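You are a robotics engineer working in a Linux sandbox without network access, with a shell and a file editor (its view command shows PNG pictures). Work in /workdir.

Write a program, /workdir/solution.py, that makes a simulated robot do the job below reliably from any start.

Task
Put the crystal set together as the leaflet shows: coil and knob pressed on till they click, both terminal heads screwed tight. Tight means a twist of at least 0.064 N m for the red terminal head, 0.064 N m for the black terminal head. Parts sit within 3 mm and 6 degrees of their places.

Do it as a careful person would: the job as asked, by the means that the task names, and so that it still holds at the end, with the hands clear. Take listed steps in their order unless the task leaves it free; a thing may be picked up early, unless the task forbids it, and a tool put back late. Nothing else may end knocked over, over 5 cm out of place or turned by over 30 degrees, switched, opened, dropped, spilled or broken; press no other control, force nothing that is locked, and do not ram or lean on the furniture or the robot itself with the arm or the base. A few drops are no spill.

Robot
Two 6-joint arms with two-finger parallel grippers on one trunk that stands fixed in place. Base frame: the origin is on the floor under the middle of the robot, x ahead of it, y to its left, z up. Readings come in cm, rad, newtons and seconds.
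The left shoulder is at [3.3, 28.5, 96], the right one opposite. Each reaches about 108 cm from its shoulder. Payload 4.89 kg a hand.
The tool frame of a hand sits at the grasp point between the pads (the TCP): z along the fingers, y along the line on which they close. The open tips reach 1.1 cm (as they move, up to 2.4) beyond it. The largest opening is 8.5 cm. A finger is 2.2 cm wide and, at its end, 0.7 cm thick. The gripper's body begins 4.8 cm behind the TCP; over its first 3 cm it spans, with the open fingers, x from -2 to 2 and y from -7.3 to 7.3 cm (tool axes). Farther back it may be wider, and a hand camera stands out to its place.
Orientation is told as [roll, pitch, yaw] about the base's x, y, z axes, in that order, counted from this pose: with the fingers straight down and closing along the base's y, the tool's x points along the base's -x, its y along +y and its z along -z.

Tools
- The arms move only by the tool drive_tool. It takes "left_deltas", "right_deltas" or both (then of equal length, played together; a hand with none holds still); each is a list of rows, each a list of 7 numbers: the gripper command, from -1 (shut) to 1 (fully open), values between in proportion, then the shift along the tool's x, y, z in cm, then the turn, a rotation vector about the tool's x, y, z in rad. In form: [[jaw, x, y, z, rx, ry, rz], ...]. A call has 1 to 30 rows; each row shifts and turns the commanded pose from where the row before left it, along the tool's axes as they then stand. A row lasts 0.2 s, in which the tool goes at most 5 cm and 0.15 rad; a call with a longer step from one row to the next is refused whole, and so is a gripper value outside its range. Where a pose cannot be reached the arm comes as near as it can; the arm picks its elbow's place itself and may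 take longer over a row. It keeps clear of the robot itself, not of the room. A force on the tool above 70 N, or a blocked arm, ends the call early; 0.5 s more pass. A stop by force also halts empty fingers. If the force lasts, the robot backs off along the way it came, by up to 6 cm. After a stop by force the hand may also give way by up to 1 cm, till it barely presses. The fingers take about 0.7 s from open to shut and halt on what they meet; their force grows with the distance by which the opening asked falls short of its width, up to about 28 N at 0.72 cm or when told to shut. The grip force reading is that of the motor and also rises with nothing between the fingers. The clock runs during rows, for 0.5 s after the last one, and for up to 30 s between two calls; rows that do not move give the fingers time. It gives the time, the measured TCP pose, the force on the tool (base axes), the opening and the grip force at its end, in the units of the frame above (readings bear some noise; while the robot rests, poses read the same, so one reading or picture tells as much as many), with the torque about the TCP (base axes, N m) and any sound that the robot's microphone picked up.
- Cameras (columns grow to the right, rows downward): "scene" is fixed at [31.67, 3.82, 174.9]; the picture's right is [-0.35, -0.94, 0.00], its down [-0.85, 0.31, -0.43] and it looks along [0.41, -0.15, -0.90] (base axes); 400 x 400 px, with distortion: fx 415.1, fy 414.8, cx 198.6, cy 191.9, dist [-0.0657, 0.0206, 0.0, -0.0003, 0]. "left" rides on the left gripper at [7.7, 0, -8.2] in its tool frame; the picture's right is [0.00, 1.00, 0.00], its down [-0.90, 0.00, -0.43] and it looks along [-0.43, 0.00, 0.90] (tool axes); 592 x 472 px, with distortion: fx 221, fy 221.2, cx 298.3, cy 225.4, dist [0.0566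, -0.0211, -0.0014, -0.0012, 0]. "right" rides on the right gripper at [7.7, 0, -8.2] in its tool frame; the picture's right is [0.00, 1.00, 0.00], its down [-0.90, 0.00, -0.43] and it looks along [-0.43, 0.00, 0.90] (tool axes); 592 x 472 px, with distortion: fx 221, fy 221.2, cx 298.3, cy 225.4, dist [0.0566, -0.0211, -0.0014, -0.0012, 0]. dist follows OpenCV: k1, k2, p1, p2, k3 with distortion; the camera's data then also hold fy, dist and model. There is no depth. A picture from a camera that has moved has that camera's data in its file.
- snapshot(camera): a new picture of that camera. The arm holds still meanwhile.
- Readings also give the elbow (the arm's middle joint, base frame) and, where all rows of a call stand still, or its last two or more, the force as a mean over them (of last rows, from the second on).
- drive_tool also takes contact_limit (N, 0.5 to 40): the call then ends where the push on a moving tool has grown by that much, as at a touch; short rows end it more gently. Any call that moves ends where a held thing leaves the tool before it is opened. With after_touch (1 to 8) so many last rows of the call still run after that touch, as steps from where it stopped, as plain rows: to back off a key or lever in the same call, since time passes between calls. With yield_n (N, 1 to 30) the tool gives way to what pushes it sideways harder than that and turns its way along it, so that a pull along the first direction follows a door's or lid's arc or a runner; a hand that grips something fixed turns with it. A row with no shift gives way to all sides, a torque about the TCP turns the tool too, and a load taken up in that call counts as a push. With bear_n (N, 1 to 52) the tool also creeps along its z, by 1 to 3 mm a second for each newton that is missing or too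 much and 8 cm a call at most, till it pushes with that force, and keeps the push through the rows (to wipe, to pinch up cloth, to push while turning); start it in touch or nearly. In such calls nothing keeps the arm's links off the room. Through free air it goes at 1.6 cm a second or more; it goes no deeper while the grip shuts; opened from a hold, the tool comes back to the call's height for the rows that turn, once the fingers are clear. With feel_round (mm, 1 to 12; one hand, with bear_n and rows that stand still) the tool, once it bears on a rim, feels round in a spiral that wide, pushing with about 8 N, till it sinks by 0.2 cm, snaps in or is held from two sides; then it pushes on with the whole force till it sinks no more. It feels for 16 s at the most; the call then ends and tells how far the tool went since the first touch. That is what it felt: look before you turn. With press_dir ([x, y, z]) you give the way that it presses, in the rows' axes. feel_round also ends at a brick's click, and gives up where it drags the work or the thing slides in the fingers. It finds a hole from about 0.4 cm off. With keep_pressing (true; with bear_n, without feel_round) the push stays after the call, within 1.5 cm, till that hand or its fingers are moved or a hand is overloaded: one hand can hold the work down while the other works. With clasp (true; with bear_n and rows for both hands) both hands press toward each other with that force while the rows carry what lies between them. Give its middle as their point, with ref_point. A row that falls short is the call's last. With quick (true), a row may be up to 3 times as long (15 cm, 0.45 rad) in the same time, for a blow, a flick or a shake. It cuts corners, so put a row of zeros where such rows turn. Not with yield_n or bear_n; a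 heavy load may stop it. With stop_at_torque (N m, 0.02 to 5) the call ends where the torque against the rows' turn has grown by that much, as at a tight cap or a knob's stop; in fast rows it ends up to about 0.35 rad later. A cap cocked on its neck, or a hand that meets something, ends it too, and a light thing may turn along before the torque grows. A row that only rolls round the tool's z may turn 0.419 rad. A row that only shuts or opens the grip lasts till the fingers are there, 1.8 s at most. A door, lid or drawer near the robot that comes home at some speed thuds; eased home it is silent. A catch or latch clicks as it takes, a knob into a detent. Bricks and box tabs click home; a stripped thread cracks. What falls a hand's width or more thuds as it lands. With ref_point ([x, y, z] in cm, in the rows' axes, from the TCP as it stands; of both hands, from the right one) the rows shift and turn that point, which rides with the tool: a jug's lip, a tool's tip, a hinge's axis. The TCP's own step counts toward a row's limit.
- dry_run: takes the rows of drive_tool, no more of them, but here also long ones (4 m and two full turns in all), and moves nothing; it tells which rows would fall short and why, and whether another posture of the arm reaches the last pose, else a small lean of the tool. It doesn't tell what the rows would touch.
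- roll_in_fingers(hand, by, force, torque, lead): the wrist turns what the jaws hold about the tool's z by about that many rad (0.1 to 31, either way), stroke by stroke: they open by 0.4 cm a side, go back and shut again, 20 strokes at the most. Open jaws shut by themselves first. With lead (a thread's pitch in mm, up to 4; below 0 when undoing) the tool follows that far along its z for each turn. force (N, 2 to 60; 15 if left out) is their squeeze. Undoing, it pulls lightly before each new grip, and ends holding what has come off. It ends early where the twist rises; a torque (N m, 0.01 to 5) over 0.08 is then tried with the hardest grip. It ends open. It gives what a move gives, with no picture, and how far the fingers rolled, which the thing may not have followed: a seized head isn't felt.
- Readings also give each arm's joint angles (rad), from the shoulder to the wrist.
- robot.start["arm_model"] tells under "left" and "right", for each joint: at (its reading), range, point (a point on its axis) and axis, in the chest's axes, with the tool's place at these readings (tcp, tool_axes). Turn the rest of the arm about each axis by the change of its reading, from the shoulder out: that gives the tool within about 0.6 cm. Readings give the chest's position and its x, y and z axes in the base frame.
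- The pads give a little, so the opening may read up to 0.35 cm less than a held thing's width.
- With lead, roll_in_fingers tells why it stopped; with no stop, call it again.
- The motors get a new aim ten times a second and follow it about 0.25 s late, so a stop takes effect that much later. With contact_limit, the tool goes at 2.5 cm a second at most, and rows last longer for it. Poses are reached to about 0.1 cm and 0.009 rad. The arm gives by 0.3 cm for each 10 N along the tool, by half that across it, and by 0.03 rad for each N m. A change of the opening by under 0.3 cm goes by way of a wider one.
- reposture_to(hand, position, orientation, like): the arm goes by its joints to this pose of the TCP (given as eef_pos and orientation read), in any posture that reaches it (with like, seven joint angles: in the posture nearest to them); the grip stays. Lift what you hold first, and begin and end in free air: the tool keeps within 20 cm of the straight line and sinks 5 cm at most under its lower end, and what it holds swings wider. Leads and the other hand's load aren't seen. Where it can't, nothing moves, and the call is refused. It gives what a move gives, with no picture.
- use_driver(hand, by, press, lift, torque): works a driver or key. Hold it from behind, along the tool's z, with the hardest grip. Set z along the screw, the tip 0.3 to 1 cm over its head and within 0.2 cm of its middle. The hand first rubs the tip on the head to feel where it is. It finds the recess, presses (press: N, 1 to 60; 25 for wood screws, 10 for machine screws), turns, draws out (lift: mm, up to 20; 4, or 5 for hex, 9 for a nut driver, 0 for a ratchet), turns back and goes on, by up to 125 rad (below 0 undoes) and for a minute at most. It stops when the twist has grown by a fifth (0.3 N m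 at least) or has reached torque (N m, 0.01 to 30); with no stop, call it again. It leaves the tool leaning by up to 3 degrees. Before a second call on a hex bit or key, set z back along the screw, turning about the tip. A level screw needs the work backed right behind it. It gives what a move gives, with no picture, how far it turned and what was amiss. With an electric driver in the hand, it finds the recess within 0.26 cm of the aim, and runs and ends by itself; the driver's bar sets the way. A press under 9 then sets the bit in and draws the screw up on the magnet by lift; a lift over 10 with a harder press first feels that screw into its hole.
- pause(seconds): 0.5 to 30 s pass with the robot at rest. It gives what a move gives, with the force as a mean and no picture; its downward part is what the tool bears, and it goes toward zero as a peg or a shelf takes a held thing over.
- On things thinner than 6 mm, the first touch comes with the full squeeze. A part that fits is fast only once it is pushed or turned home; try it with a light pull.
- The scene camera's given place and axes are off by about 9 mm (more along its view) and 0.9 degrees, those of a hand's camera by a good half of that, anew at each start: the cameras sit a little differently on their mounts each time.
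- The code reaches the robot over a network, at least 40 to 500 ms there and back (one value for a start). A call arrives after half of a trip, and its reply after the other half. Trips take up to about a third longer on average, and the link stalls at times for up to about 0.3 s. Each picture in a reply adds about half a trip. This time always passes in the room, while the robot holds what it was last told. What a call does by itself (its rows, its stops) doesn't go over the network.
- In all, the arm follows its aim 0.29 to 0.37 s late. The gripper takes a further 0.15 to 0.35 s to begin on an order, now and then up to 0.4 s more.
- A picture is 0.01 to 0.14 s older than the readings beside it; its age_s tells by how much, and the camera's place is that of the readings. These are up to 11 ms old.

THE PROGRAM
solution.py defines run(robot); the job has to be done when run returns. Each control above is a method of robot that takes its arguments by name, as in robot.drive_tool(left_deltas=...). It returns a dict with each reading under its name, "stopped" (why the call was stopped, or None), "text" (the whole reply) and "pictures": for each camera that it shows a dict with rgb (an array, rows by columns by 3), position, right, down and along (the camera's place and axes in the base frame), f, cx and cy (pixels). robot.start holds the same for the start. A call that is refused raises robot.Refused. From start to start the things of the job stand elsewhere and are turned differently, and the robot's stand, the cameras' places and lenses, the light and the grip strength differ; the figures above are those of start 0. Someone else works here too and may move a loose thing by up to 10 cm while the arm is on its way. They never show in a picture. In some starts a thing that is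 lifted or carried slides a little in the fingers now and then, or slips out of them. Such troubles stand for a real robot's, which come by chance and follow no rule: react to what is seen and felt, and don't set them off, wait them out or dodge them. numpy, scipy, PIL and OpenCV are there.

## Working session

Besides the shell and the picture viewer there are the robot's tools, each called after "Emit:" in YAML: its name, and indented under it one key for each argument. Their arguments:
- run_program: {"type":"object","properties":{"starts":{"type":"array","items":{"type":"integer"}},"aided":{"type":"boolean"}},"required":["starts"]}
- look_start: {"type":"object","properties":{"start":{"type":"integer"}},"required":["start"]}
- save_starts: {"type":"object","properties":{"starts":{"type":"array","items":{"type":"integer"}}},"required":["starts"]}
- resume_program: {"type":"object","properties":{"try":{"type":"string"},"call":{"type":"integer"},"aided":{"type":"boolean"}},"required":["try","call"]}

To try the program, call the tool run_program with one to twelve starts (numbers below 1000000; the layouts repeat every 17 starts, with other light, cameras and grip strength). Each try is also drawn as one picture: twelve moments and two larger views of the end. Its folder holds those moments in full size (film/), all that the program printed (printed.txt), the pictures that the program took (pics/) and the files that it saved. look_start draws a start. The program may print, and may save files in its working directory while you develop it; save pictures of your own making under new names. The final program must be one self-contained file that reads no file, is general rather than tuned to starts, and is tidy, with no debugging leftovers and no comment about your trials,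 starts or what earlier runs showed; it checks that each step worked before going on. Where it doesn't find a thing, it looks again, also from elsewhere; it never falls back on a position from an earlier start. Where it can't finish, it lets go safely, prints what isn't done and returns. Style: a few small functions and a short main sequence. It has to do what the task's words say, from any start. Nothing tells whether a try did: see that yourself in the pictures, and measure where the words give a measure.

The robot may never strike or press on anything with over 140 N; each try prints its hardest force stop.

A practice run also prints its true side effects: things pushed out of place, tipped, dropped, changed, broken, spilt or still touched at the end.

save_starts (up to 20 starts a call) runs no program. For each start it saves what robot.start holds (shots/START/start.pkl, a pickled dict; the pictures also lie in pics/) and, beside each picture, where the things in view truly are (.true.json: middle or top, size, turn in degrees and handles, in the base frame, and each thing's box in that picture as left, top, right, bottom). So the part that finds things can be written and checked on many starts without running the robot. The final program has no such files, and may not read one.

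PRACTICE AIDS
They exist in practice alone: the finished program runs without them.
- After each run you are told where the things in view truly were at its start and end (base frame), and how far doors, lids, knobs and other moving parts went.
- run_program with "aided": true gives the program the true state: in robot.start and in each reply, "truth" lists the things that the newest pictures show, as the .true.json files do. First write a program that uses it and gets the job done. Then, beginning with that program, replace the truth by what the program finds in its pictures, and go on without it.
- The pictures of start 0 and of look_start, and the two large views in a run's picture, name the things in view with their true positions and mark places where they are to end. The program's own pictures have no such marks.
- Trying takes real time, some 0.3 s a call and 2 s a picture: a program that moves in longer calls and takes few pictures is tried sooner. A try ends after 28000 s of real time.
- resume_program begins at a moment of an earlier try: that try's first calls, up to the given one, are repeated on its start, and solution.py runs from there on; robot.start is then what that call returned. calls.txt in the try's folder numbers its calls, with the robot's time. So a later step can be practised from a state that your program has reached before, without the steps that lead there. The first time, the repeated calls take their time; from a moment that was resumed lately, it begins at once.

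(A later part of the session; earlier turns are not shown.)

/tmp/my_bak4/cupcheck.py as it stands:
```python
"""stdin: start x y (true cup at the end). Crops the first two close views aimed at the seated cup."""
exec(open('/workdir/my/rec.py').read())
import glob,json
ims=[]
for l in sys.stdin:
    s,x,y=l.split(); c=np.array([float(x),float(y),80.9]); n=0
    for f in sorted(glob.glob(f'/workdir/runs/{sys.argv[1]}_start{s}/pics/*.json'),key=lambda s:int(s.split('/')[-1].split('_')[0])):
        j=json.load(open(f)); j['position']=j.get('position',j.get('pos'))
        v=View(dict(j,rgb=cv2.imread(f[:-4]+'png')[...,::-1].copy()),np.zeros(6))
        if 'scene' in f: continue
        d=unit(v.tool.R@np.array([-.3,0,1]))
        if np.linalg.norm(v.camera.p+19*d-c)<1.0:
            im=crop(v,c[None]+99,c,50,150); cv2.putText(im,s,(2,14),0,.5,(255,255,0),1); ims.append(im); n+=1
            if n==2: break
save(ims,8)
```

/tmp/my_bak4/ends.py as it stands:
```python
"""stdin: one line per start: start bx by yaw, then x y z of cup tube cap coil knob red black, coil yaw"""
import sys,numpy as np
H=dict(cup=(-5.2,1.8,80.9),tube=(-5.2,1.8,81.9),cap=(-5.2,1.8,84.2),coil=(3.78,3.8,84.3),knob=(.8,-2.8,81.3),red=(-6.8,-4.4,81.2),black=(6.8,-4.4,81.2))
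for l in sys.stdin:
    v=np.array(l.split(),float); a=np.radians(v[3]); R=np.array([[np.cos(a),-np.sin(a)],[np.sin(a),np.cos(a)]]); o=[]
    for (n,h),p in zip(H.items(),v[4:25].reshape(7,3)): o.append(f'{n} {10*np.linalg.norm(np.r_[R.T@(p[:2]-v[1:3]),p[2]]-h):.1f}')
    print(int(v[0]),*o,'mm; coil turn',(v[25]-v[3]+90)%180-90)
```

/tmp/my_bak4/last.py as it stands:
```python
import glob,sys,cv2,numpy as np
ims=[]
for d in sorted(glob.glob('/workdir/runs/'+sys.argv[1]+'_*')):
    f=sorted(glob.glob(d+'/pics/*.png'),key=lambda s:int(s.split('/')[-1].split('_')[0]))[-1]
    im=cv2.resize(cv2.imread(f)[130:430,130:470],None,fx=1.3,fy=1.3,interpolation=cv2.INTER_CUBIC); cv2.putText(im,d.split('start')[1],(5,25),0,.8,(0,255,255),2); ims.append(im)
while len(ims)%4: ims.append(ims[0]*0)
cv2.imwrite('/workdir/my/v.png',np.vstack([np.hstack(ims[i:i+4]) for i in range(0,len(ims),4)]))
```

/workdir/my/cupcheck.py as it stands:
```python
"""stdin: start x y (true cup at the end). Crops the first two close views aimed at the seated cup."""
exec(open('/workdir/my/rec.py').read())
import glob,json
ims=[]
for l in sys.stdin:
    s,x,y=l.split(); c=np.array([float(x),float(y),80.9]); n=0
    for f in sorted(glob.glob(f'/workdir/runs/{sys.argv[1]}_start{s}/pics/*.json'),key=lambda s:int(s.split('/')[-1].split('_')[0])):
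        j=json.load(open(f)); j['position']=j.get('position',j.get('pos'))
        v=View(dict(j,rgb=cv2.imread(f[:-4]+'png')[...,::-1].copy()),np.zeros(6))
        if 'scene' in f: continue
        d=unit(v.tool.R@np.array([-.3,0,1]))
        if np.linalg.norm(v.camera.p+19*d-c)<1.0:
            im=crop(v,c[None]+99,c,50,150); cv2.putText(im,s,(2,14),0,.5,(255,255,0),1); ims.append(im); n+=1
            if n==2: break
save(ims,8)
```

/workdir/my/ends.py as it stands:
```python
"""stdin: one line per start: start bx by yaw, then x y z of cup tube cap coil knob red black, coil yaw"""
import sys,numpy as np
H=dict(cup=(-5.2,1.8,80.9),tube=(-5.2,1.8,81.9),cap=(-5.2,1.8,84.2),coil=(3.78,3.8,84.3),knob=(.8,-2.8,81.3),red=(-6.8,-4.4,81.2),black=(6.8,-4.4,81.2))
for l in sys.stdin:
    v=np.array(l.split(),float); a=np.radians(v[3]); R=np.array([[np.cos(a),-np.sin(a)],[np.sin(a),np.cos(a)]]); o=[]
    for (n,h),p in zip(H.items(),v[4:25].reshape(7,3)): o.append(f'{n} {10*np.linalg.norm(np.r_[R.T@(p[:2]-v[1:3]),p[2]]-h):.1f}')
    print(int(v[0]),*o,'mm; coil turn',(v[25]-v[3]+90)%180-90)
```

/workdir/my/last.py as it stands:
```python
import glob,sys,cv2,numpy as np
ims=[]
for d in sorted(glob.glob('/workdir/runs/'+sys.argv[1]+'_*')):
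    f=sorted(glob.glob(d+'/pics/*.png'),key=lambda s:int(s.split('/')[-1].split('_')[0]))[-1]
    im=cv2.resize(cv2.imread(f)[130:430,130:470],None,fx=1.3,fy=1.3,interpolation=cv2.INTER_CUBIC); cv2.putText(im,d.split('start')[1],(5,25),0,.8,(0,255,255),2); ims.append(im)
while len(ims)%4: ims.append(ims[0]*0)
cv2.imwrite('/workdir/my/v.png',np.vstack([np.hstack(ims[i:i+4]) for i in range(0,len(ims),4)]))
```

Emit:
run_program:
  starts: [375,377,378,379,380,383,384,386,387,388,389,390]

```text
start 375: the program ran to its end; ended at 746 s after 363 calls; force stops 0; side effects: none; picture: runs/032_start375/film.png
truly, at the start (base frame, cm): crystal set middle [87.8, 15.3, 78.3], turned 129.0 degrees; crystal cup middle [56.9, 6.9, 75.2], turned -150.0 degrees; glass tube middle [58.3, 17.3, 77.1], turned 170.0 degrees; whisker cap middle [71.8, 23.7, 78.0], turned -45.0 degrees; green ring coil middle [97.2, -0.4, 79.8], turned -45.0 degrees; cream skirted knob middle [78.4, -11.7, 76.1], turned -161.0 degrees; red terminal head middle [78.0, 7.8, 75.9], turned 109.0 degrees; black terminal head middle [81.2, 3.5, 75.9], turned 62.0 degrees; blue t-shirt middle [51.9, 43.2, 78.8]; wash basket middle [50.9, 41.0, 76.5], turned -135.0 degrees; yellow duster middle [73.6, 58.5, 75.8]; crystal set leaflet middle [96.9, 36.7, 87.3], turned -46.0 degrees
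truly, at the end (base frame, cm): crystal set middle [87.7, 15.2, 78.3], turned 127.0 degrees; crystal cup middle [89.4, 10.0, 80.9], turned -22.0 degrees; glass tube middle [89.4, 10.0, 81.9], turned 164.0 degrees; whisker cap middle [89.4, 10.0, 84.2], turned -52.0 degrees; green ring coil middle [82.3, 15.9, 84.3], turned -53.0 degrees; cream skirted knob middle [89.4, 17.6, 81.3], turned -138.0 degrees; red terminal head middle [95.3, 12.5, 81.2], turned 103.0 degrees; black terminal head middle [87.0, 23.3, 81.2], turned 45.0 degrees; blue t-shirt middle [51.9, 43.2, 78.8]; wash basket middle [50.9, 41.0, 76.5], turned -135.0 degrees
The crystal set is put together.

start 377: the program ran to its end; ended at 664 s after 309 calls; force stops 0; side effects: none; picture: runs/032_start377/film.png
truly, at the start (base frame, cm): crystal set middle [77.7, 9.3, 78.3], turned -102.0 degrees; crystal cup middle [61.9, -4.0, 75.2], turned -72.0 degrees; glass tube middle [54.2, 12.2, 77.1], turned 5.0 degrees; whisker cap middle [64.7, 23.7, 78.0], turned -45.0 degrees; green ring coil middle [90.2, -0.4, 79.8], turned -45.0 degrees; cream skirted knob middle [68.7, -7.8, 76.1], turned 180.0 degrees; red terminal head middle [76.3, -12.1, 75.9], turned 44.0 degrees; black terminal head middle [48.8, 19.2, 75.9], turned 176.0 degrees; blue t-shirt middle [44.9, 43.2, 78.8]; wash basket middle [43.8, 41.0, 76.5], turned -135.0 degrees; teal job board middle [74.2, 8.5, 75.8], turned -45.0 degrees
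truly, at the end (base frame, cm): crystal set middle [77.6, 9.1, 78.3], turned -101.0 degrees; crystal cup middle [80.3, 13.8, 80.9], turned -83.0 degrees; glass tube middle [80.3, 13.8, 81.9], turned -6.0 degrees; whisker cap middle [80.3, 13.8, 84.2], turned -56.0 degrees; green ring coil middle [80.6, 4.6, 84.3], turned -101.0 degrees; cream skirted knob middle [74.7, 8.8, 81.3], turned -161.0 degrees; red terminal head middle [74.6, 16.6, 81.2], turned 63.0 degrees; black terminal head middle [72.0, 3.2, 81.2], turned 61.0 degrees; blue t-shirt middle [44.9, 43.2, 78.8]; wash basket middle [43.8, 41.0, 76.5], turned -135.0 degrees
The crystal set is put together.

start 378: the program ran to its end; ended at 923 s after 436 calls; force stops 0; side effects: none; picture: runs/032_start378/film.png
truly, at the start (base frame, cm): crystal set middle [82.6, 0.1, 78.3], turned 117.0 degrees; crystal cup middle [53.5, 7.9, 76.3], turned -95.0 degrees; glass tube middle [58.0, -9.8, 77.1], turned -94.0 degrees; whisker cap middle [64.7, 9.5, 78.0], turned -45.0 degrees; green ring coil middle [90.2, -14.5, 79.8], turned -45.0 degrees; cream skirted knob middle [75.6, -24.1, 76.1], turned 127.0 degrees; red terminal head middle [66.6, -25.3, 74.8], turned -26.0 degrees; black terminal head middle [55.9, 14.9, 75.9], turned 106.0 degrees; blue t-shirt middle [44.9, 29.0, 78.8]; wash basket middle [43.8, 26.9, 76.5], turned -135.0 degrees; teal job board middle [74.2, -5.7, 75.8], turned -45.0 degrees; yellow duster middle [66.5, 44.4, 75.8]
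truly, at the end (base frame, cm): crystal set middle [82.3, 0.3, 78.3], turned 115.0 degrees; crystal cup middle [82.8, -5.2, 80.9], turned 155.0 degrees; glass tube middle [82.8, -5.2, 81.9], turned -68.0 degrees; whisker cap middle [82.8, -5.2, 84.2], turned -65.0 degrees; green ring coil middle [77.2, 2.2, 84.3], turned -65.0 degrees; cream skirted knob middle [84.5, 2.2, 81.3], turned 153.0 degrees; red terminal head middle [89.1, -4.0, 81.2], turned -61.0 degrees; black terminal head middle [83.3, 8.3, 81.2], turned -2.0 degrees; blue t-shirt middle [44.9, 29.0, 78.8]
The crystal set is put together.

start 379: the program ran to its end; ended at 1028 s after 486 calls; force stops 0; side effects: none; picture: runs/032_start379/film.png
truly, at the start (base frame, cm): crystal set middle [90.8, 10.5, 78.3], turned 115.0 degrees; crystal cup middle [75.9, -8.1, 76.3], turned 129.0 degrees; glass tube middle [69.7, 10.2, 77.1], turned -35.0 degrees; whisker cap middle [75.2, 20.2, 78.0], turned -45.0 degrees; green ring coil middle [100.7, -3.8, 79.8], turned -45.0 degrees; cream skirted knob middle [77.4, 2.7, 76.1], turned 17.0 degrees; red terminal head middle [81.7, -9.9, 75.9], turned -60.0 degrees; black terminal head middle [81.7, -18.1, 74.9], turned 139.0 degrees; blue t-shirt middle [55.5, 39.6, 78.8]; wash basket middle [54.4, 37.5, 76.5], turned -135.0 degrees; yellow duster middle [77.1, 55.0, 75.8]
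truly, at the end (base frame, cm): crystal set middle [90.7, 10.7, 78.3], turned 114.0 degrees; glass tube middle [91.2, 5.3, 81.9], turned -41.0 degrees; whisker cap middle [91.1, 5.3, 84.2], turned -49.0 degrees; green ring coil middle [85.7, 12.6, 84.3], turned -66.0 degrees; cream skirted knob middle [92.9, 12.6, 81.3], turned 11.0 degrees; red terminal head middle [97.5, 6.3, 81.2], turned -55.0 degrees; black terminal head middle [91.9, 18.7, 81.2], turned -78.0 degrees; blue t-shirt middle [55.5, 39.6, 78.8]; wash basket middle [54.4, 37.5, 76.5], turned -135.0 degrees
Trying again: stopped in row 28 (right hand): the held thing left the tool; the commanded pose is now the measured one.
Trying again: stopped in row 1 (left hand): the held thing left the tool; the commanded pose is now the measured one.
The crystal set is put together.

start 380: the program ran to its end; ended at 934 s after 439 calls; force stops 0; side effects: none; picture: runs/032_start380/film.png
truly, at the start (base frame, cm): crystal set middle [81.0, 13.7, 78.3], turned 145.0 degrees; crystal cup middle [67.9, -9.9, 75.2], turned 153.0 degrees; glass tube middle [76.4, 1.3, 77.1], turned -46.0 degrees; whisker cap middle [68.2, 20.2, 78.0], turned -45.0 degrees; green ring coil middle [93.7, -3.9, 79.8], turned -45.0 degrees; cream skirted knob middle [78.0, -18.2, 76.1], turned 150.0 degrees; red terminal head middle [68.4, -0.1, 75.9], turned -51.0 degrees; black terminal head middle [58.9, -4.0, 74.8], turned 64.0 degrees; blue t-shirt middle [48.4, 39.6, 78.8]; yellow duster middle [70.0, 55.0, 75.8]; wash basket middle [47.4, 37.5, 76.5], turned -135.0 degrees; crystal set leaflet middle [96.6, 28.6, 87.3], turned -50.0 degrees
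truly, at the end (base frame, cm): crystal set middle [80.9, 13.9, 78.3], turned 145.0 degrees; crystal cup middle [84.1, 9.4, 80.9], turned 133.0 degrees; glass tube middle [84.0, 9.4, 81.9], turned -51.0 degrees; whisker cap middle [84.0, 9.4, 84.2], turned -64.0 degrees; green ring coil middle [75.6, 12.9, 84.3], turned -35.0 degrees; cream skirted knob middle [81.9, 16.6, 81.3], turned 164.0 degrees; red terminal head middle [89.0, 13.5, 81.2], turned -46.0 degrees; black terminal head middle [77.9, 21.4, 81.2], turned 25.0 degrees; blue t-shirt middle [48.4, 39.6, 78.8]; wash basket middle [47.4, 37.5, 76.5], turned -135.0 degrees
Trying again: the red terminal head has been moved.
Trying again: stopped in row 9 (left hand): the held thing left the tool; the commanded pose is now the measured one.
Trying again: stopped in row 1 (right hand): the held thing left the tool; the commanded pose is now the measured one.
The crystal set is put together.

start 383: the program ran to its end; ended at 677 s after 328 calls; force stops 0; side effects: none; picture: runs/032_start383/film.png
truly, at the start (base frame, cm): crystal set middle [80.6, 0.0, 78.3], turned 64.0 degrees; crystal cup middle [59.1, -9.8, 75.3], turned -151.0 degrees; glass tube middle [67.8, -13.9, 77.1], turned -100.0 degrees; whisker cap middle [66.9, 12.7, 78.0], turned -47.0 degrees; green ring coil middle [91.8, -12.0, 79.8], turned -47.0 degrees; cream skirted knob middle [73.9, -22.2, 76.1], turned -111.0 degrees; red terminal head middle [51.5, 0.4, 75.9], turned -66.0 degrees; black terminal head middle [95.3, -5.5, 75.9], turned 82.0 degrees; blue t-shirt middle [48.4, 32.6, 78.8]; wash basket middle [47.4, 30.4, 76.5], turned -135.0 degrees; teal job board middle [76.1, -2.8, 75.8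], turned -47.0 degrees
truly, at the end (base frame, cm): crystal set middle [80.5, 0.1, 78.3], turned 63.0 degrees; crystal cup middle [76.6, -3.7, 80.9], turned -95.0 degrees; glass tube middle [76.6, -3.7, 81.9], turned -81.0 degrees; whisker cap middle [76.6, -3.7, 84.2], turned -57.0 degrees; green ring coil middle [78.9, 5.2, 84.3], turned 63.0 degrees; cream skirted knob middle [83.4, -0.5, 81.3], turned -62.0 degrees; red terminal head middle [81.4, -8.0, 81.2], turned -78.0 degrees; black terminal head middle [87.5, 4.1, 81.2], turned 89.0 degrees; blue t-shirt middle [48.4, 32.6, 78.8]; wash basket middle [47.4, 30.4, 76.5], turned -135.0 degrees
The crystal set is put together.

start 384: the program ran to its end; ended at 635 s after 329 calls; force stops 0; side effects: none; picture: runs/032_start384/film.png
truly, at the start (base frame, cm): crystal set middle [56.7, -42.8, 78.3], turned 99.0 degrees; crystal cup middle [40.9, -42.6, 76.3], turned 11.0 degrees; glass tube middle [34.5, -50.6, 77.1], turned 114.0 degrees; whisker cap middle [52.5, -27.9, 78.0], turned -90.0 degrees; green ring coil middle [53.7, -62.9, 79.8], turned -90.0 degrees; cream skirted knob middle [30.6, -42.3, 75.7], turned 76.0 degrees; red terminal head middle [58.8, -23.1, 75.9], turned 179.0 degrees; black terminal head middle [33.1, -63.3, 75.9], turned 77.0 degrees; blue t-shirt middle [52.2, -1.2, 78.8]; wash basket middle [50.0, -2.0, 76.5], turned -180.0 degrees; teal job board middle [48.6, -45.4, 75.8], turned -90.0 degrees; yellow duster middle [78.4, -5.6, 75.8]
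truly, at the end (base frame, cm): crystal set middle [56.6, -42.8, 78.3], turned 99.0 degrees; crystal cup middle [55.6, -48.3, 80.9], turned 19.0 degrees; glass tube middle [55.5, -48.3, 81.9], turned 167.0 degrees; whisker cap middle [55.5, -48.3, 84.2], turned -111.0 degrees; green ring coil middle [52.2, -39.6, 84.3], turned -81.0 degrees; cream skirted knob middle [59.2, -41.6, 81.3], turned 2.0 degrees; red terminal head middle [62.0, -48.9, 81.2], turned 157.0 degrees; black terminal head middle [59.8, -35.4, 81.2], turned 136.0 degrees; teal job board middle [48.6, -45.4, 75.8], turned -90.0 degrees
The crystal set is put together.

start 386: the program ran to its end; ended at 725 s after 351 calls; force stops 0; side effects: none; picture: runs/032_start386/film.png
truly, at the start (base frame, cm): crystal set middle [75.7, 2.8, 78.3], turned -45.0 degrees; crystal cup middle [52.0, -1.6, 75.2], turned 9.0 degrees; glass tube middle [69.0, 20.8, 77.1], turned 66.0 degrees; whisker cap middle [64.7, 16.6, 78.0], turned -45.0 degrees; green ring coil middle [90.2, -7.4, 79.8], turned -45.0 degrees; cream skirted knob middle [72.1, -10.4, 76.1], turned -51.0 degrees; red terminal head middle [62.6, -15.1, 74.8], turned -47.0 degrees; black terminal head middle [77.0, 18.9, 75.9], turned -157.0 degrees; blue t-shirt middle [44.9, 36.1, 78.8]; wash basket middle [43.8, 33.9, 76.5], turned -135.0 degrees; yellow duster middle [66.5, 51.4, 75.8]
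truly, at the end (base frame, cm): crystal set middle [75.6, 3.0, 78.3], turned -46.0 degrees; crystal cup middle [73.2, 8.0, 80.9], turned -51.0 degrees; glass tube middle [73.2, 7.9, 81.9], turned 80.0 degrees; whisker cap middle [73.1, 7.9, 84.2], turned -46.0 degrees; green ring coil middle [80.9, 2.9, 84.3], turned -46.0 degrees; cream skirted knob middle [74.1, 0.4, 81.3], turned -68.0 degrees; red terminal head middle [67.7, 4.8, 81.2], turned 106.0 degrees; black terminal head middle [77.1, -5.0, 81.2], turned 176.0 degrees; blue t-shirt middle [44.9, 36.1, 78.8]; wash basket middle [43.8, 33.9, 76.5], turned -135.0 degrees
The crystal set is put together.

start 387: the program ran to its end; ended at 878 s after 364 calls; force stops 0; side effects: none; picture: runs/032_start387/film.png
truly, at the start (base frame, cm): crystal set middle [78.6, 16.1, 78.3], turned 84.0 degrees; crystal cup middle [65.2, -1.6, 76.3], turned 29.0 degrees; glass tube middle [61.2, 9.2, 77.1], turned 102.0 degrees; whisker cap middle [64.7, 23.7, 78.0], turned -45.0 degrees; green ring coil middle [90.2, -0.4, 79.8], turned -45.0 degrees; cream skirted knob middle [77.1, -11.4, 76.1], turned 135.0 degrees; red terminal head middle [84.8, -0.1, 75.9], turned -114.0 degrees; black terminal head middle [58.2, -1.1, 74.8], turned -78.0 degrees; blue t-shirt middle [44.9, 43.2, 78.8]; wash basket middle [43.8, 41.0, 76.5], turned -135.0 degrees; yellow duster middle [66.5, 58.5, 75.8]; teal job board middle [74.2, 8.5, 75.8], turned -45.0 degrees; crystal set leaflet middle [95.8, 36.6, 87.3], turned -33.0 degrees
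truly, at the end (base frame, cm): crystal set middle [78.5, 16.1, 78.3], turned 82.0 degrees; crystal cup middle [75.9, 11.2, 80.9], turned 50.0 degrees; glass tube middle [75.9, 11.3, 81.9], turned 124.0 degrees; whisker cap middle [75.9, 11.3, 84.2], turned -53.0 degrees; green ring coil middle [75.2, 20.4, 84.3], turned 82.0 degrees; cream skirted knob middle [81.3, 16.6, 81.3], turned 157.0 degrees; red terminal head middle [81.9, 8.8, 81.2], turned -107.0 degrees; black terminal head middle [83.7, 22.3, 81.2], turned -85.0 degrees; blue t-shirt middle [44.9, 43.2, 78.8]; wash basket middle [43.8, 41.0, 76.5], turned -135.0 degrees
The crystal set is put together.

start 388: the program ran to its end; ended at 1152 s after 532 calls; force stops 0; side effects: none; picture: runs/032_start388/film.png
truly, at the start (base frame, cm): crystal set middle [90.3, 8.7, 78.3], turned 91.0 degrees; crystal cup middle [83.9, -17.8, 76.3], turned 128.0 degrees; glass tube middle [56.7, 13.1, 77.1], turned -101.0 degrees; whisker cap middle [74.2, 19.6, 78.0], turned -47.0 degrees; green ring coil middle [98.9, -5.1, 79.8], turned -47.0 degrees; cream skirted knob middle [92.4, -16.3, 76.1], turned -167.0 degrees; red terminal head middle [73.1, 25.1, 75.9], turned 24.0 degrees; black terminal head middle [61.9, 9.8, 75.9], turned 76.0 degrees; blue t-shirt middle [55.5, 39.6, 78.8]; wash basket middle [54.4, 37.5, 76.5], turned -135.0 degrees; teal job board middle [83.3, 4.2, 75.8], turned -47.0 degrees; yellow duster middle [77.1, 55.0, 75.8]
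truly, at the end (base frame, cm): crystal set middle [90.0, 8.8, 78.3], turned 90.0 degrees; glass tube middle [88.2, 3.6, 81.9], turned -159.0 degrees; whisker cap middle [88.1, 3.5, 84.2], turned -62.0 degrees; green ring coil middle [86.2, 12.6, 84.3], turned -90.0 degrees; cream skirted knob middle [92.8, 9.6, 81.3], turned -151.0 degrees; red terminal head middle [94.3, 2.0, 81.2], turned 86.0 degrees; black terminal head middle [94.4, 15.6, 81.2], turned 93.0 degrees; blue t-shirt middle [55.5, 39.6, 78.8]; wash basket middle [54.4, 37.5, 76.5], turned -135.0 degrees
Trying again: the black terminal head has been moved.
The crystal set is put together.

start 389: the program ran to its end; ended at 807 s after 356 calls; force stops 0; side effects: none; picture: runs/032_start389/film.png
truly, at the start (base frame, cm): crystal set middle [86.0, 13.4, 78.3], turned -131.0 degrees; crystal cup middle [77.1, -0.1, 76.3], turned 21.0 degrees; glass tube middle [66.6, 35.6, 77.1], turned -135.0 degrees; whisker cap middle [68.2, 27.2, 78.0], turned -45.0 degrees; green ring coil middle [93.7, 3.2, 79.8], turned -45.0 degrees; cream skirted knob middle [72.1, -7.5, 75.7], turned -71.0 degrees; red terminal head middle [88.2, 1.1, 75.9], turned -167.0 degrees; black terminal head middle [64.8, 14.9, 75.9], turned -27.0 degrees; blue t-shirt middle [48.4, 46.7, 78.8]; wash basket middle [47.4, 44.5, 76.5], turned -135.0 degrees; yellow duster middle [70.0, 62.0, 75.8]
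truly, at the end (base frame, cm): crystal set middle [86.0, 13.3, 78.3], turned -131.0 degrees; crystal cup middle [90.8, 16.0, 80.9], turned -5.0 degrees; glass tube middle [90.8, 16.0, 81.9], turned 110.0 degrees; whisker cap middle [90.7, 15.9, 84.2], turned -56.0 degrees; green ring coil middle [86.3, 7.9, 84.3], turned 49.0 degrees; cream skirted knob middle [83.3, 14.5, 81.3], turned -38.0 degrees; red terminal head middle [87.1, 21.3, 81.2], turned 137.0 degrees; black terminal head middle [78.2, 11.0, 81.2], turned -23.0 degrees; blue t-shirt middle [48.4, 46.7, 78.8]; wash basket middle [47.4, 44.5, 76.5], turned -135.0 degrees
The crystal set is put together.

start 390: the program ran to its end; ended at 544 s after 296 calls; force stops 0; side effects: none; picture: runs/032_start390/film.png
truly, at the start (base frame, cm): crystal set middle [74.6, -13.5, 78.3], turned -134.0 degrees; crystal cup middle [52.9, -3.8, 76.3], turned -174.0 degrees; glass tube middle [79.2, 10.6, 77.1], turned -155.0 degrees; whisker cap middle [68.5, 6.9, 78.0], turned -44.0 degrees; green ring coil middle [94.4, -16.6, 79.8], turned -44.0 degrees; cream skirted knob middle [87.9, -20.3, 76.1], turned -27.0 degrees; red terminal head middle [86.2, -32.2, 75.9], turned -162.0 degrees; black terminal head middle [94.8, -3.2, 75.9], turned 67.0 degrees; blue t-shirt middle [48.4, 25.5, 78.8]; wash basket middle [47.4, 23.3, 76.5], turned -135.0 degrees; teal job board middle [78.3, -8.1, 75.8], turned -44.0 degrees
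truly, at the end (base frame, cm): crystal set middle [74.5, -13.6, 78.3], turned -135.0 degrees; crystal cup middle [79.5, -11.2, 80.9], turned 170.0 degrees; glass tube middle [79.4, -11.2, 81.9], turned 174.0 degrees; whisker cap middle [79.4, -11.2, 84.2], turned -60.0 degrees; green ring coil middle [74.6, -19.0, 84.3], turned 46.0 degrees; cream skirted knob middle [72.0, -12.2, 81.3], turned -13.0 degrees; red terminal head middle [76.2, -5.7, 81.2], turned -130.0 degrees; black terminal head middle [66.6, -15.4, 81.2], turned 55.0 degrees; blue t-shirt middle [48.4, 25.5, 78.8]
The crystal set is put together.
```

```bash
cd /workdir; python3 my/ends.py <<E
375 87.7 15.2 127  89.4 10.0 80.9  89.4 10.0 81.9  89.4 10.0 84.2  82.3 15.9 84.3  89.4 17.6 81.3  95.3 12.5 81.2  87.0 23.3 81.2 -53
377 77.6 9.1 -101  80.3 13.8 80.9  80.3 13.8 81.9  80.3 13.8 84.2  80.6 4.6 84.3  74.7 8.8 81.3  74.6 16.6 81.2  72.0 3.2 81.2 -101
378 82.3 0.3 115  82.8 -5.2 80.9  82.8 -5.2 81.9  82.8 -5.2 84.2  77.2 2.2 84.3  84.5 2.2 81.3  89.1 -4.0 81.2  83.3 8.3 81.2 -65
379 90.7 10.7 114  nan nan nan  91.2 5.3 81.9  91.1 5.3 84.2  85.7 12.6 84.3  92.9 12.6 81.3  97.5 6.3 81.2  91.9 18.7 81.2 -66
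380 80.9 13.9 145  84.1 9.4 80.9  84.0 9.4 81.9  84.0 9.4 84.2  75.6 12.9 84.3  81.9 16.6 81.3  89.0 13.5 81.2  77.9 21.4 81.2 -35
383 80.5 0.1 63  76.6 -3.7 80.9  76.6 -3.7 81.9  76.6 -3.7 84.2  78.9 5.2 84.3  83.4 -0.5 81.3  81.4 -8.0 81.2  87.5 4.1 81.2 63
384 56.6 -42.8 99  55.6 -48.3 80.9  55.5 -48.3 81.9  55.5 -48.3 84.2  52.2 -39.6 84.3  59.2 -41.6 81.3  62.0 -48.9 81.2  59.8 -35.4 81.2 -81
386 75.6 3.0 -46  73.2 8.0 80.9  73.2 7.9 81.9  73.1 7.9 84.2  80.9 2.9 84.3  74.1 0.4 81.3  67.7 4.8 81.2  77.1 -5.0 81.2 -46
387 78.5 16.1 82  75.9 11.2 80.9  75.9 11.3 81.9  75.9 11.3 84.2  75.2 20.4 84.3  81.3 16.6 81.3  81.9 8.8 81.2  83.7 22.3 81.2 82
388 90.0 8.8 90  nan nan nan  88.2 3.6 81.9  88.1 3.5 84.2  86.2 12.6 84.3  92.8 9.6 81.3  94.3 2.0 81.2  94.4 15.6 81.2 -90
389 86.0 13.3 -131  90.8 16.0 80.9  90.8 16.0 81.9  90.7 15.9 84.2  86.3 7.9 84.3  83.3 14.5 81.3  87.1 21.3 81.2  78.2 11.0 81.2 49
390 74.5 -13.6 -135  79.5 -11.2 80.9  79.4 -11.2 81.9  79.4 -11.2 84.2  74.6 -19.0 84.3  72.0 -12.2 81.3  76.2 -5.7 81.2  66.6 -15.4 81.2 46
E
python3 my/cupcheck.py 032 <<E
379 91.2 5.3
388 88.2 3.6
E
cat my/cupcheck.py | tail -5; ls runs/032_start379
```

```text
375 cup 0.4 tube 0.4 cap 0.4 coil 1.0 knob 0.9 red 0.8 black 1.2 mm; coil turn 0.0
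377 cup 0.8 tube 0.8 cap 0.8 coil 0.6 knob 0.5 red 0.3 black 0.7 mm; coil turn 0.0
378 cup 0.7 tube 0.7 cap 0.7 coil 1.0 knob 0.1 red 0.6 black 1.2 mm; coil turn 0.0
379 cup nan tube 0.9 cap 1.1 coil 0.1 knob 0.4 red 0.3 black 0.5 mm; coil turn 0.0
380 cup 0.5 tube 1.3 cap 1.3 coil 0.6 knob 0.7 red 1.0 black 0.5 mm; coil turn 0.0
383 cup 0.7 tube 0.7 cap 0.7 coil 0.7 knob 0.6 red 0.8 black 0.6 mm; coil turn 0.0
384 cup 0.9 tube 1.6 cap 1.6 coil 0.8 knob 0.5 red 0.7 black 0.8 mm; coil turn 0.0
386 cup 0.8 tube 1.2 cap 2.0 coil 0.6 knob 0.9 red 0.4 black 0.8 mm; coil turn 0.0
387 cup 0.9 tube 1.4 cap 1.4 coil 0.7 knob 1.3 red 0.5 black 1.3 mm; coil turn 0.0
388 cup nan tube 0.0 cap 1.4 coil 0.2 knob 0.0 red 1.0 black 0.0 mm; coil turn 0.0
389 cup 0.5 tube 0.5 cap 1.6 coil 1.0 knob 0.7 red 0.4 black 0.6 mm; coil turn 0.0
390 cup 0.5 tube 0.5 cap 0.5 coil 0.9 knob 0.5 red 0.2 black 1.0 mm; coil turn 1.0
        d=unit(v.tool.R@np.array([-.3,0,1]))
        if np.linalg.norm(v.camera.p+19*d-c)<1.0:
            im=crop(v,c[None]+99,c,50,150); cv2.putText(im,s,(2,14),0,.5,(255,255,0),1); ims.append(im); n+=1
            if n==2: break
save(ims,8)
calls.txt
film
film.png
pics
printed.txt
solution.py
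```

View /workdir/my/v.png

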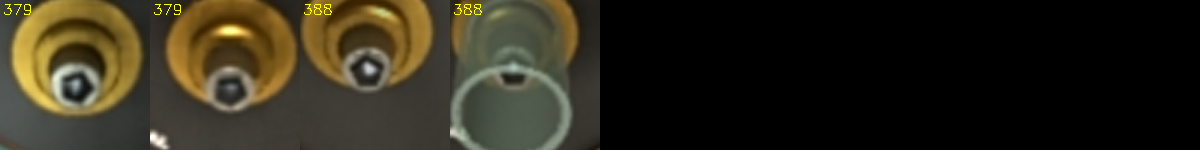

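View /workdir/runs/032_start379/film.png

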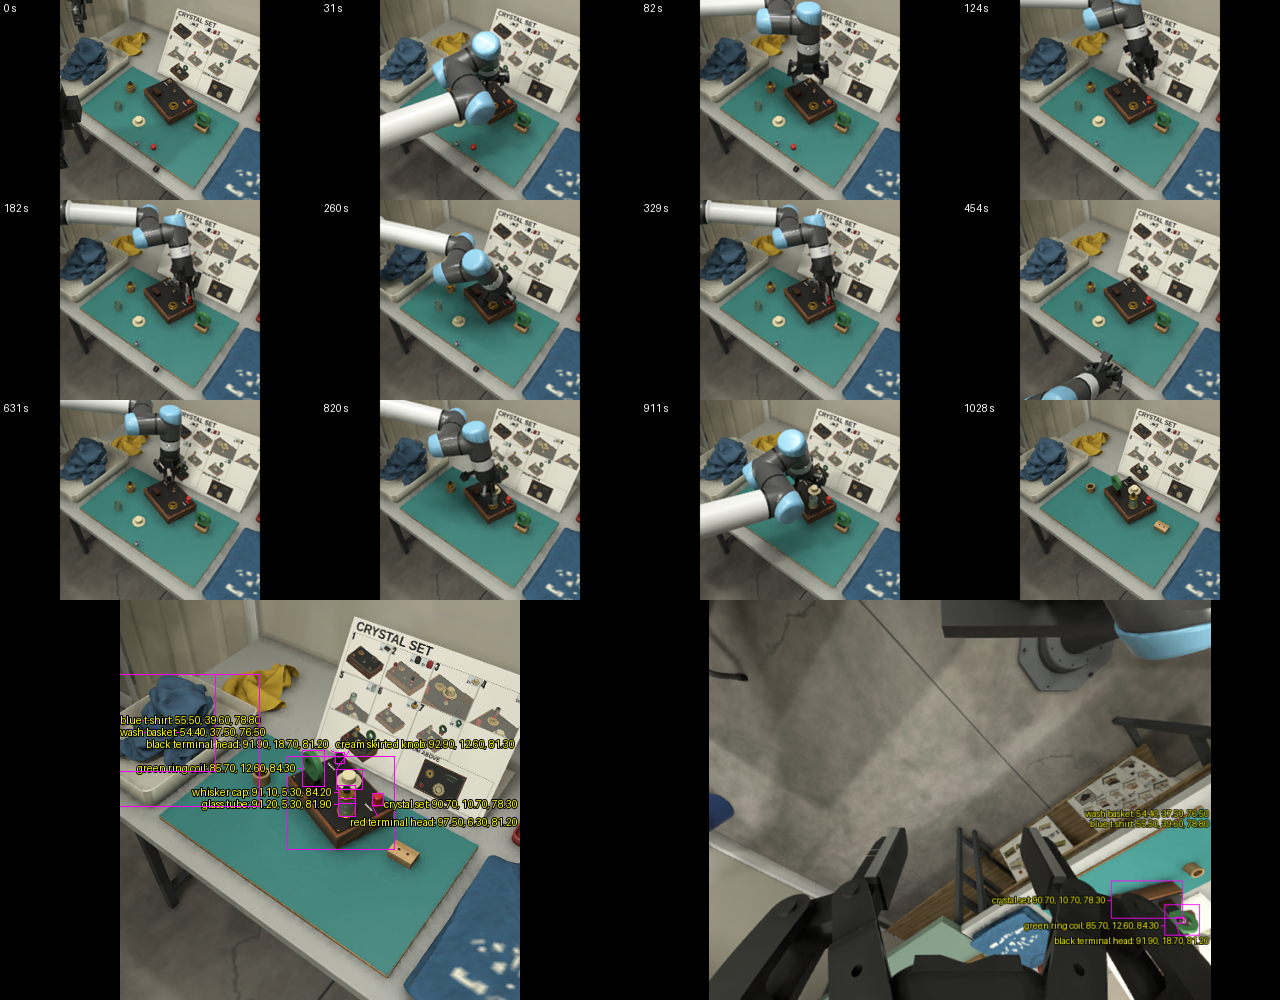

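```bash
cd /workdir; head -5 runs/032_start379/calls.txt | cut -c1-250; grep -n -i "left the tool\|heard\|thud" runs/032_start379/calls.txt runs/032_start380/calls.txt | cut -c1-260; ls runs/032_start388/pics | tr '\n' ' '
```

```text
1 2.9 s drive_tool
2 6.0 s drive_tool
3 6.3 s snapshot
4 7.7 s drive_tool
5 8.8 s drive_tool
000_left.json 000_left.png 000_right.json 000_right.png 000_scene.json 000_scene.png 004_scene.json 004_scene.png 009_right.json 009_right.png 011_right.json 011_right.png 014_right.json 014_right.png 016_right.json 016_right.png 019_right.json 019_right.png 021_right.json 021_right.png 024_right.json 024_right.png 026_right.json 026_right.png 029_right.json 029_right.png 033_left.json 033_left.png 036_left.json 036_left.png 039_left.json 039_left.png 042_left.json 042_left.png 044_left.json 044_left.png 047_left.json 047_left.png 051_left.json 051_left.png 055_left.json 055_left.png 065_left.json 065_left.png 068_left.json 068_left.png 070_left.json 070_left.png 196_left.json 196_left.png 198_left.json 198_left.png 200_left.json 200_left.png 202_left.json 202_left.png 204_left.json 204_left.png 212_right.json 212_right.png 214_right.json 214_right.png 216_right.json 216_right.png 218_right.json 218_right.png 221_right.json 221_right.png 223_right.json 223_right.png 225_right.json 225_right.png 227_right.json 227_right.png 229_right.json 229_right.png 231_right.json 231_right.png 233_right.json 233_right.png 235_right.json 235_right.png 238_right.json 238_right.png 240_right.json 240_right.png 242_right.json 242_right.png 245_left.json 245_left.png 248_left.json 248_left.png 250_left.json 250_left.png 254_left.json 254_left.png 257_left.json 257_left.png 266_left.json 266_left.png 268_left.json 268_left.png 270_left.json 270_left.png 450_left.json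 450_left.png 453_left.json 453_left.png 456_right.json 456_right.png 458_right.json 458_right.png 460_right.json 460_right.png 464_right.json 464_right.png 467_right.json 467_right.png 478_right.json 478_right.png 480_right.json 480_right.png 482_right.json 482_right.png 484_right.json 484_right.png 486_right.json 486_right.png 490_right.json 490_right.png 493_right.json 493_right.png 501_right.json 501_right.png 503_right.json 503_right.png 506_right.json 506_right.png 508_right.json 508_right.png 510_right.json 510_right.png 514_right.json 514_right.png 517_right.json 517_right.png 525_right.json 525_right.png 527_right.json 527_right.png 529_right.json 529_right.png 531_right.json 531_right.png 533_right.json 533_right.png 538_right.json 538_right.png 541_right.json 541_right.png 550_right.json 550_right.png 552_right.json 552_right.png 554_right.json 554_right.png 556_right.json 556_right.png 558_right.json 558_right.png 562_right.json 562_right.png 565_right.json 565_right.png 576_right.json 576_right.png 578_right.json 578_right.png 580_right.json 580_right.png 582_right.json 582_right.png 584_right.json 584_right.png 
```

```bash
cd /workdir; python3 my/last.py 032; cp my/v.png my/ends032.png; cat my/mt.py; ls runs/032_start379/pics/*.png | xargs -n1 basename | sed 's/.png//' | tr '\n' ' '; echo; ls runs/032_start380/pics/*.png | xargs -n1 basename | sed 's/.png//' | tr '\n' ' '
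```

```text
import sys,glob,cv2,numpy as np
run,a,b=sys.argv[1],int(sys.argv[2]),int(sys.argv[3]); ims=[]
for f in sorted(glob.glob(f'/workdir/runs/{run}/pics/*.png'),key=lambda s:int(s.split('/')[-1].split('_')[0])):
    n=int(f.split('/')[-1].split('_')[0])
    if a<=n<=b:
        im=cv2.resize(cv2.imread(f)[100:400,150:450],(220,220),interpolation=cv2.INTER_AREA); cv2.putText(im,str(n),(3,16),0,.6,(0,255,255),2); ims.append(im)
while len(ims)%8: ims.append(ims[0]*0)
cv2.imwrite('/workdir/my/v.png',np.vstack([np.hstack(ims[i:i+8]) for i in range(0,len(ims),8)]))
000_left 000_right 000_scene 004_scene 009_right 011_right 013_right 016_right 019_right 021_right 024_right 026_right 029_right 034_left 036_left 039_left 042_left 044_left 047_left 052_left 055_left 065_left 068_left 071_left 205_left 207_left 209_left 211_left 213_left 216_left 218_left 221_right 226_right 234_right 237_right 239_right 241_right 243_right 245_right 247_right 249_right 251_right 253_right 255_right 258_right 260_right 262_right 264_right 268_left 270_left 272_left 276_left 279_left 288_left 290_left 292_left 353_left 356_left 358_left 360_left 362_left 366_left 369_left 380_left 382_left 384_left 386_left 388_left 392_left 395_left 405_left 407_left 409_left 411_left 413_left 417_left 420_left 429_left 431_left 433_left 435_left 437_left 441_left 451_right 453_right 455_right 457_right 459_right 461_right 463_right 465_right 467_right 469_right 471_right 473_right 476_right 478_right 480_right 482_right 484_right 486_right 490_right 493_right 502_right 504_right 506_right 508_right 510_right 514_right 517_right 528_right 531_right 533_right 535_right 537_right 
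000_left 000_right 000_scene 004_scene 009_right 011_right 014_right 016_right 019_right 021_right 024_right 026_right 029_right 033_left 036_left 038_left 041_left 043_left 046_left 055_right 058_right 060_right 062_right 065_right 067_right 069_right 072_right 074_right 077_right 079_right 081_right 084_right 086_right 088_right 092_right 094_right 097_right 101_right 105_right 114_right 116_right 120_left 173_left 175_left 177_left 179_left 181_left 186_left 189_left 198_left 200_left 202_left 256_left 258_left 260_left 262_left 265_left 269_left 279_right 281_right 283_right 285_right 287_right 289_right 291_right 293_right 295_right 297_right 300_right 302_right 304_right 306_right 308_right 310_right 312_right 315_right 319_right 322_right 333_right 335_right 337_right 339_right 341_right 345_right 348_right 357_right 359_right 361_right 363_right 365_right 369_right 373_right 381_right 383_right 385_right 387_right 389_right 393_right 402_right 404_right 406_right 408_right 410_right 412_right 414_right 416_right 418_right 420_right 423_right 425_right 427_right 429_right 431_right 433_right 435_right 437_right 442_right 445_right 453_right 455_right 457_right 459_right 461_right 465_right 469_right 479_right 481_right 483_right 485_right 487_right 
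```

View /workdir/my/ends032.png

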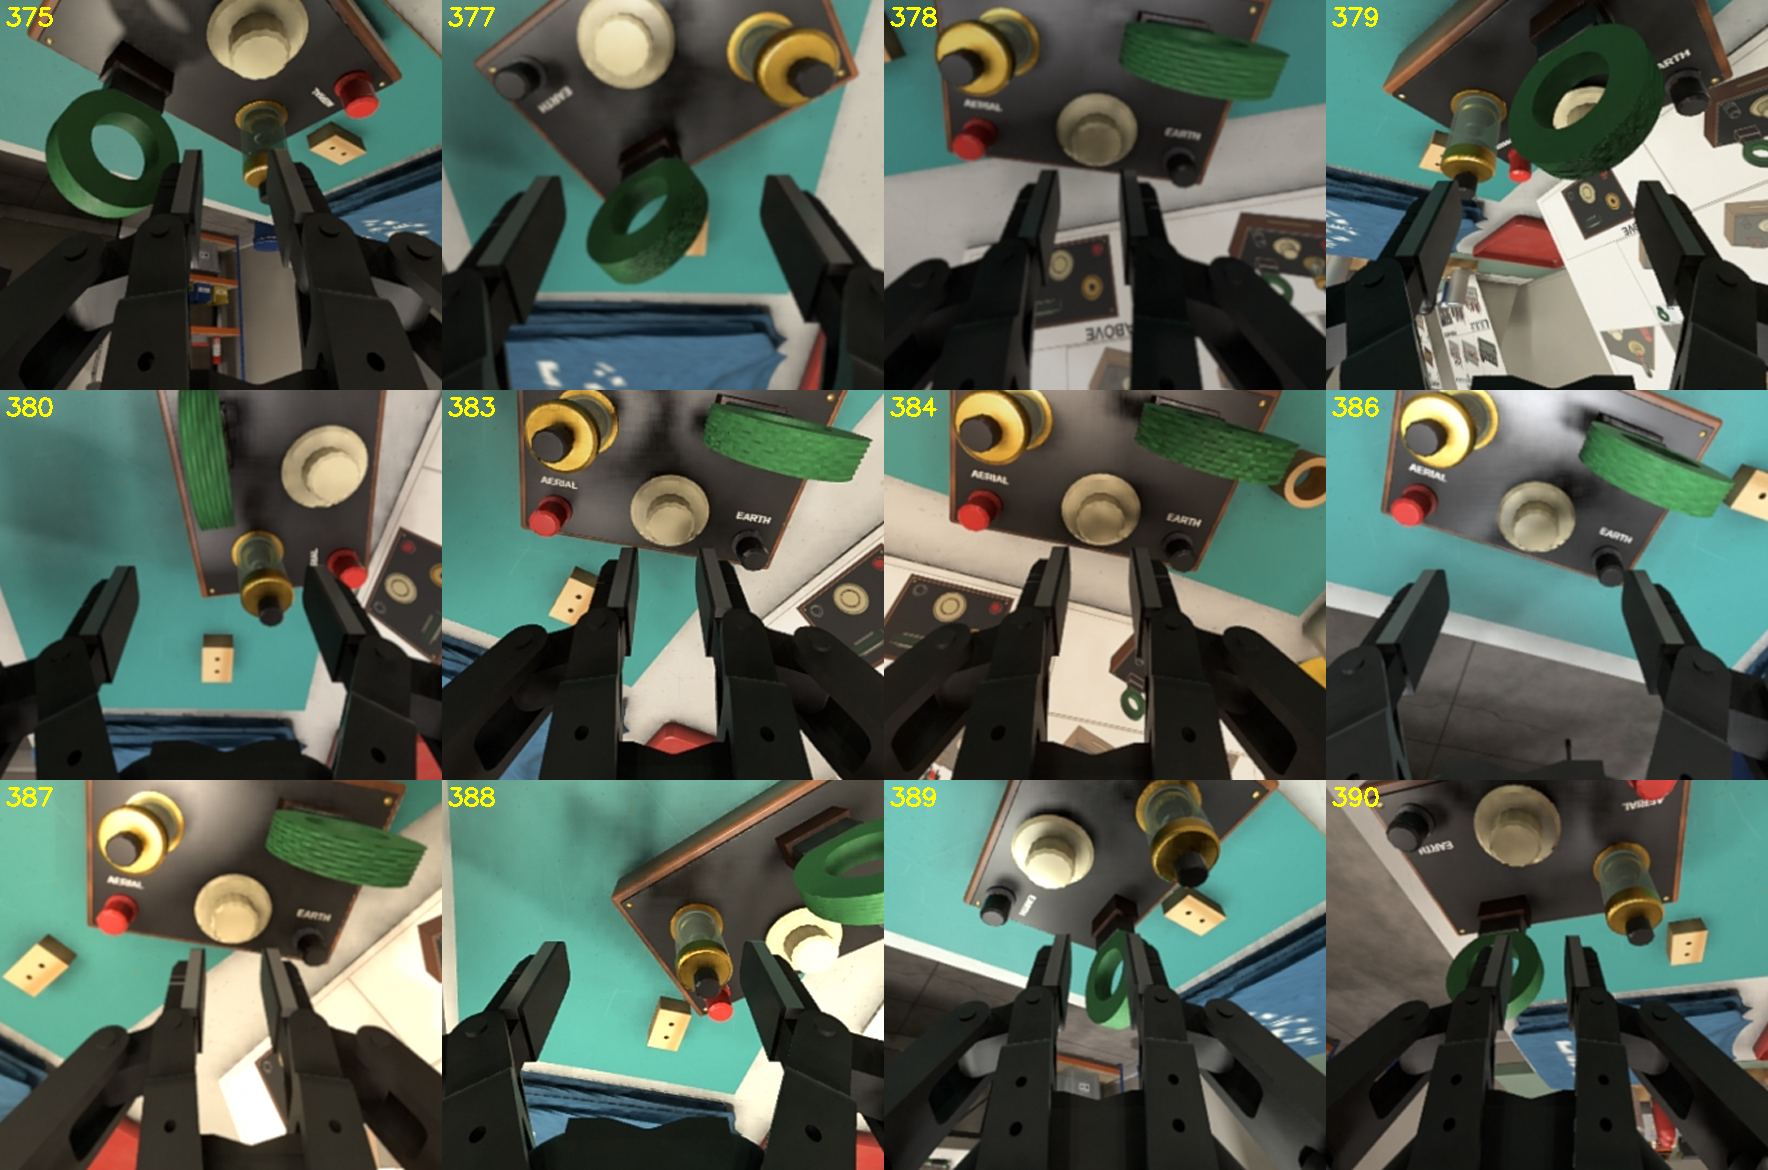

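```bash
cd /workdir; python3 - <<E
import cv2,glob,numpy as np
rows=[('379',[221,226,234,262,264,276]),('379',[435,441,451,484,486,490]),('380',[265,269,279,312,315,319]),('380',[389,393,402,435,437,442])]
out=[]
for s,ns in rows:
    r=[]
    for n in ns:
        f=glob.glob(f'runs/032_start{s}/pics/{n:03d}_*.png')[0]
        im=cv2.resize(cv2.imread(f)[100:400,150:450],(220,220),interpolation=cv2.INTER_AREA); cv2.putText(im,f'{s}:{n}',(3,16),0,.6,(0,255,255),2); r.append(im)
    out.append(np.hstack(r))
cv2.imwrite('my/slips032.png',np.vstack(out))
E
md5sum solution.py runs/032_start390/solution.py; grep -n "open(\|imwrite\|pickle\|truth\|print(" solution.py
```

```text
2a6faafe762fa7a7c426f1090b3fec1f  solution.py
2a6faafe762fa7a7c426f1090b3fec1f  runs/032_start390/solution.py
1553:            print(f"Trying again: {trouble}.")
1577:        print("The crystal set is put together.")
1580:        print(f"Stopped: {trouble}. Not done: {', '.join(missing) or 'the last check'}.")
```

View /workdir/my/slips032.png

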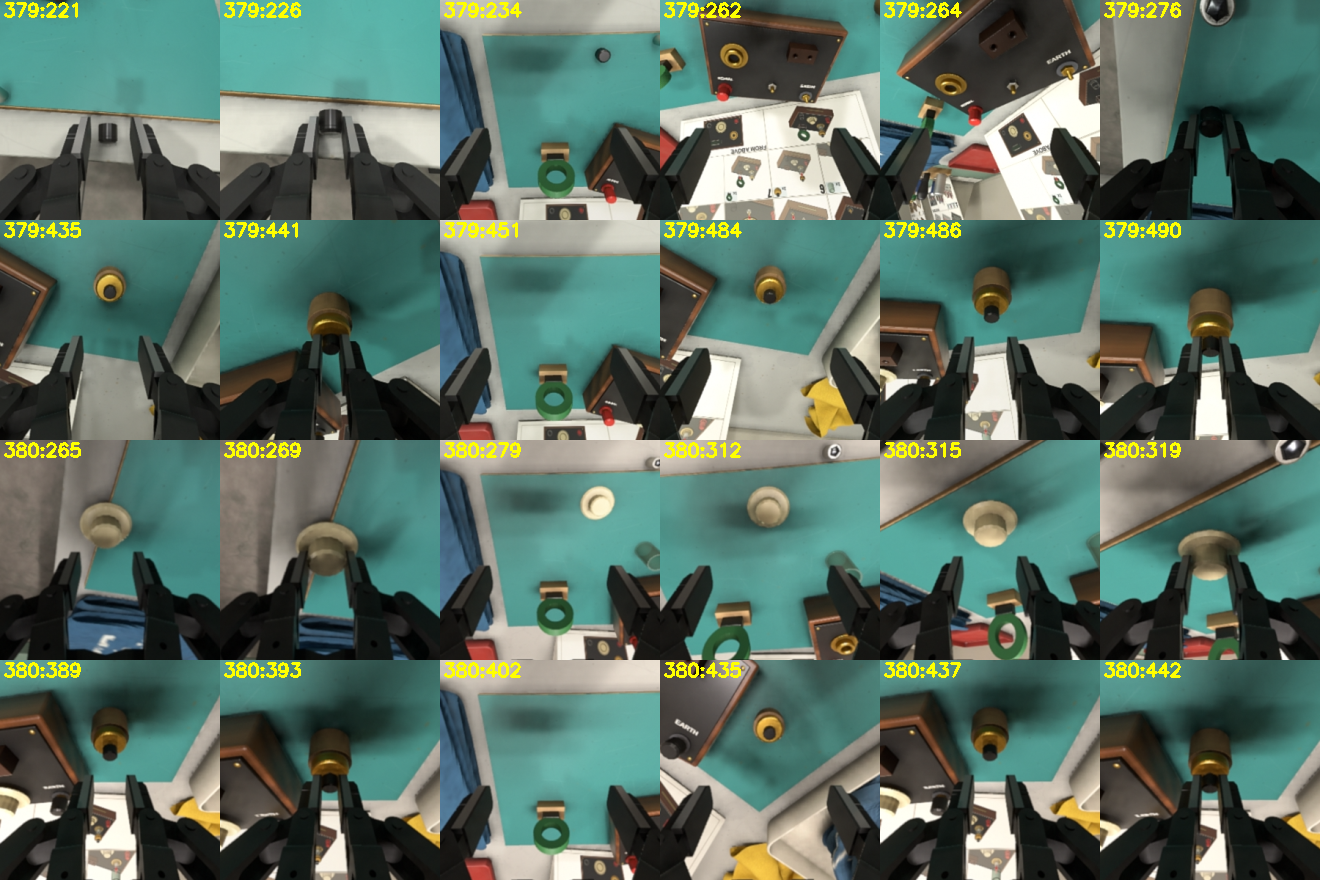

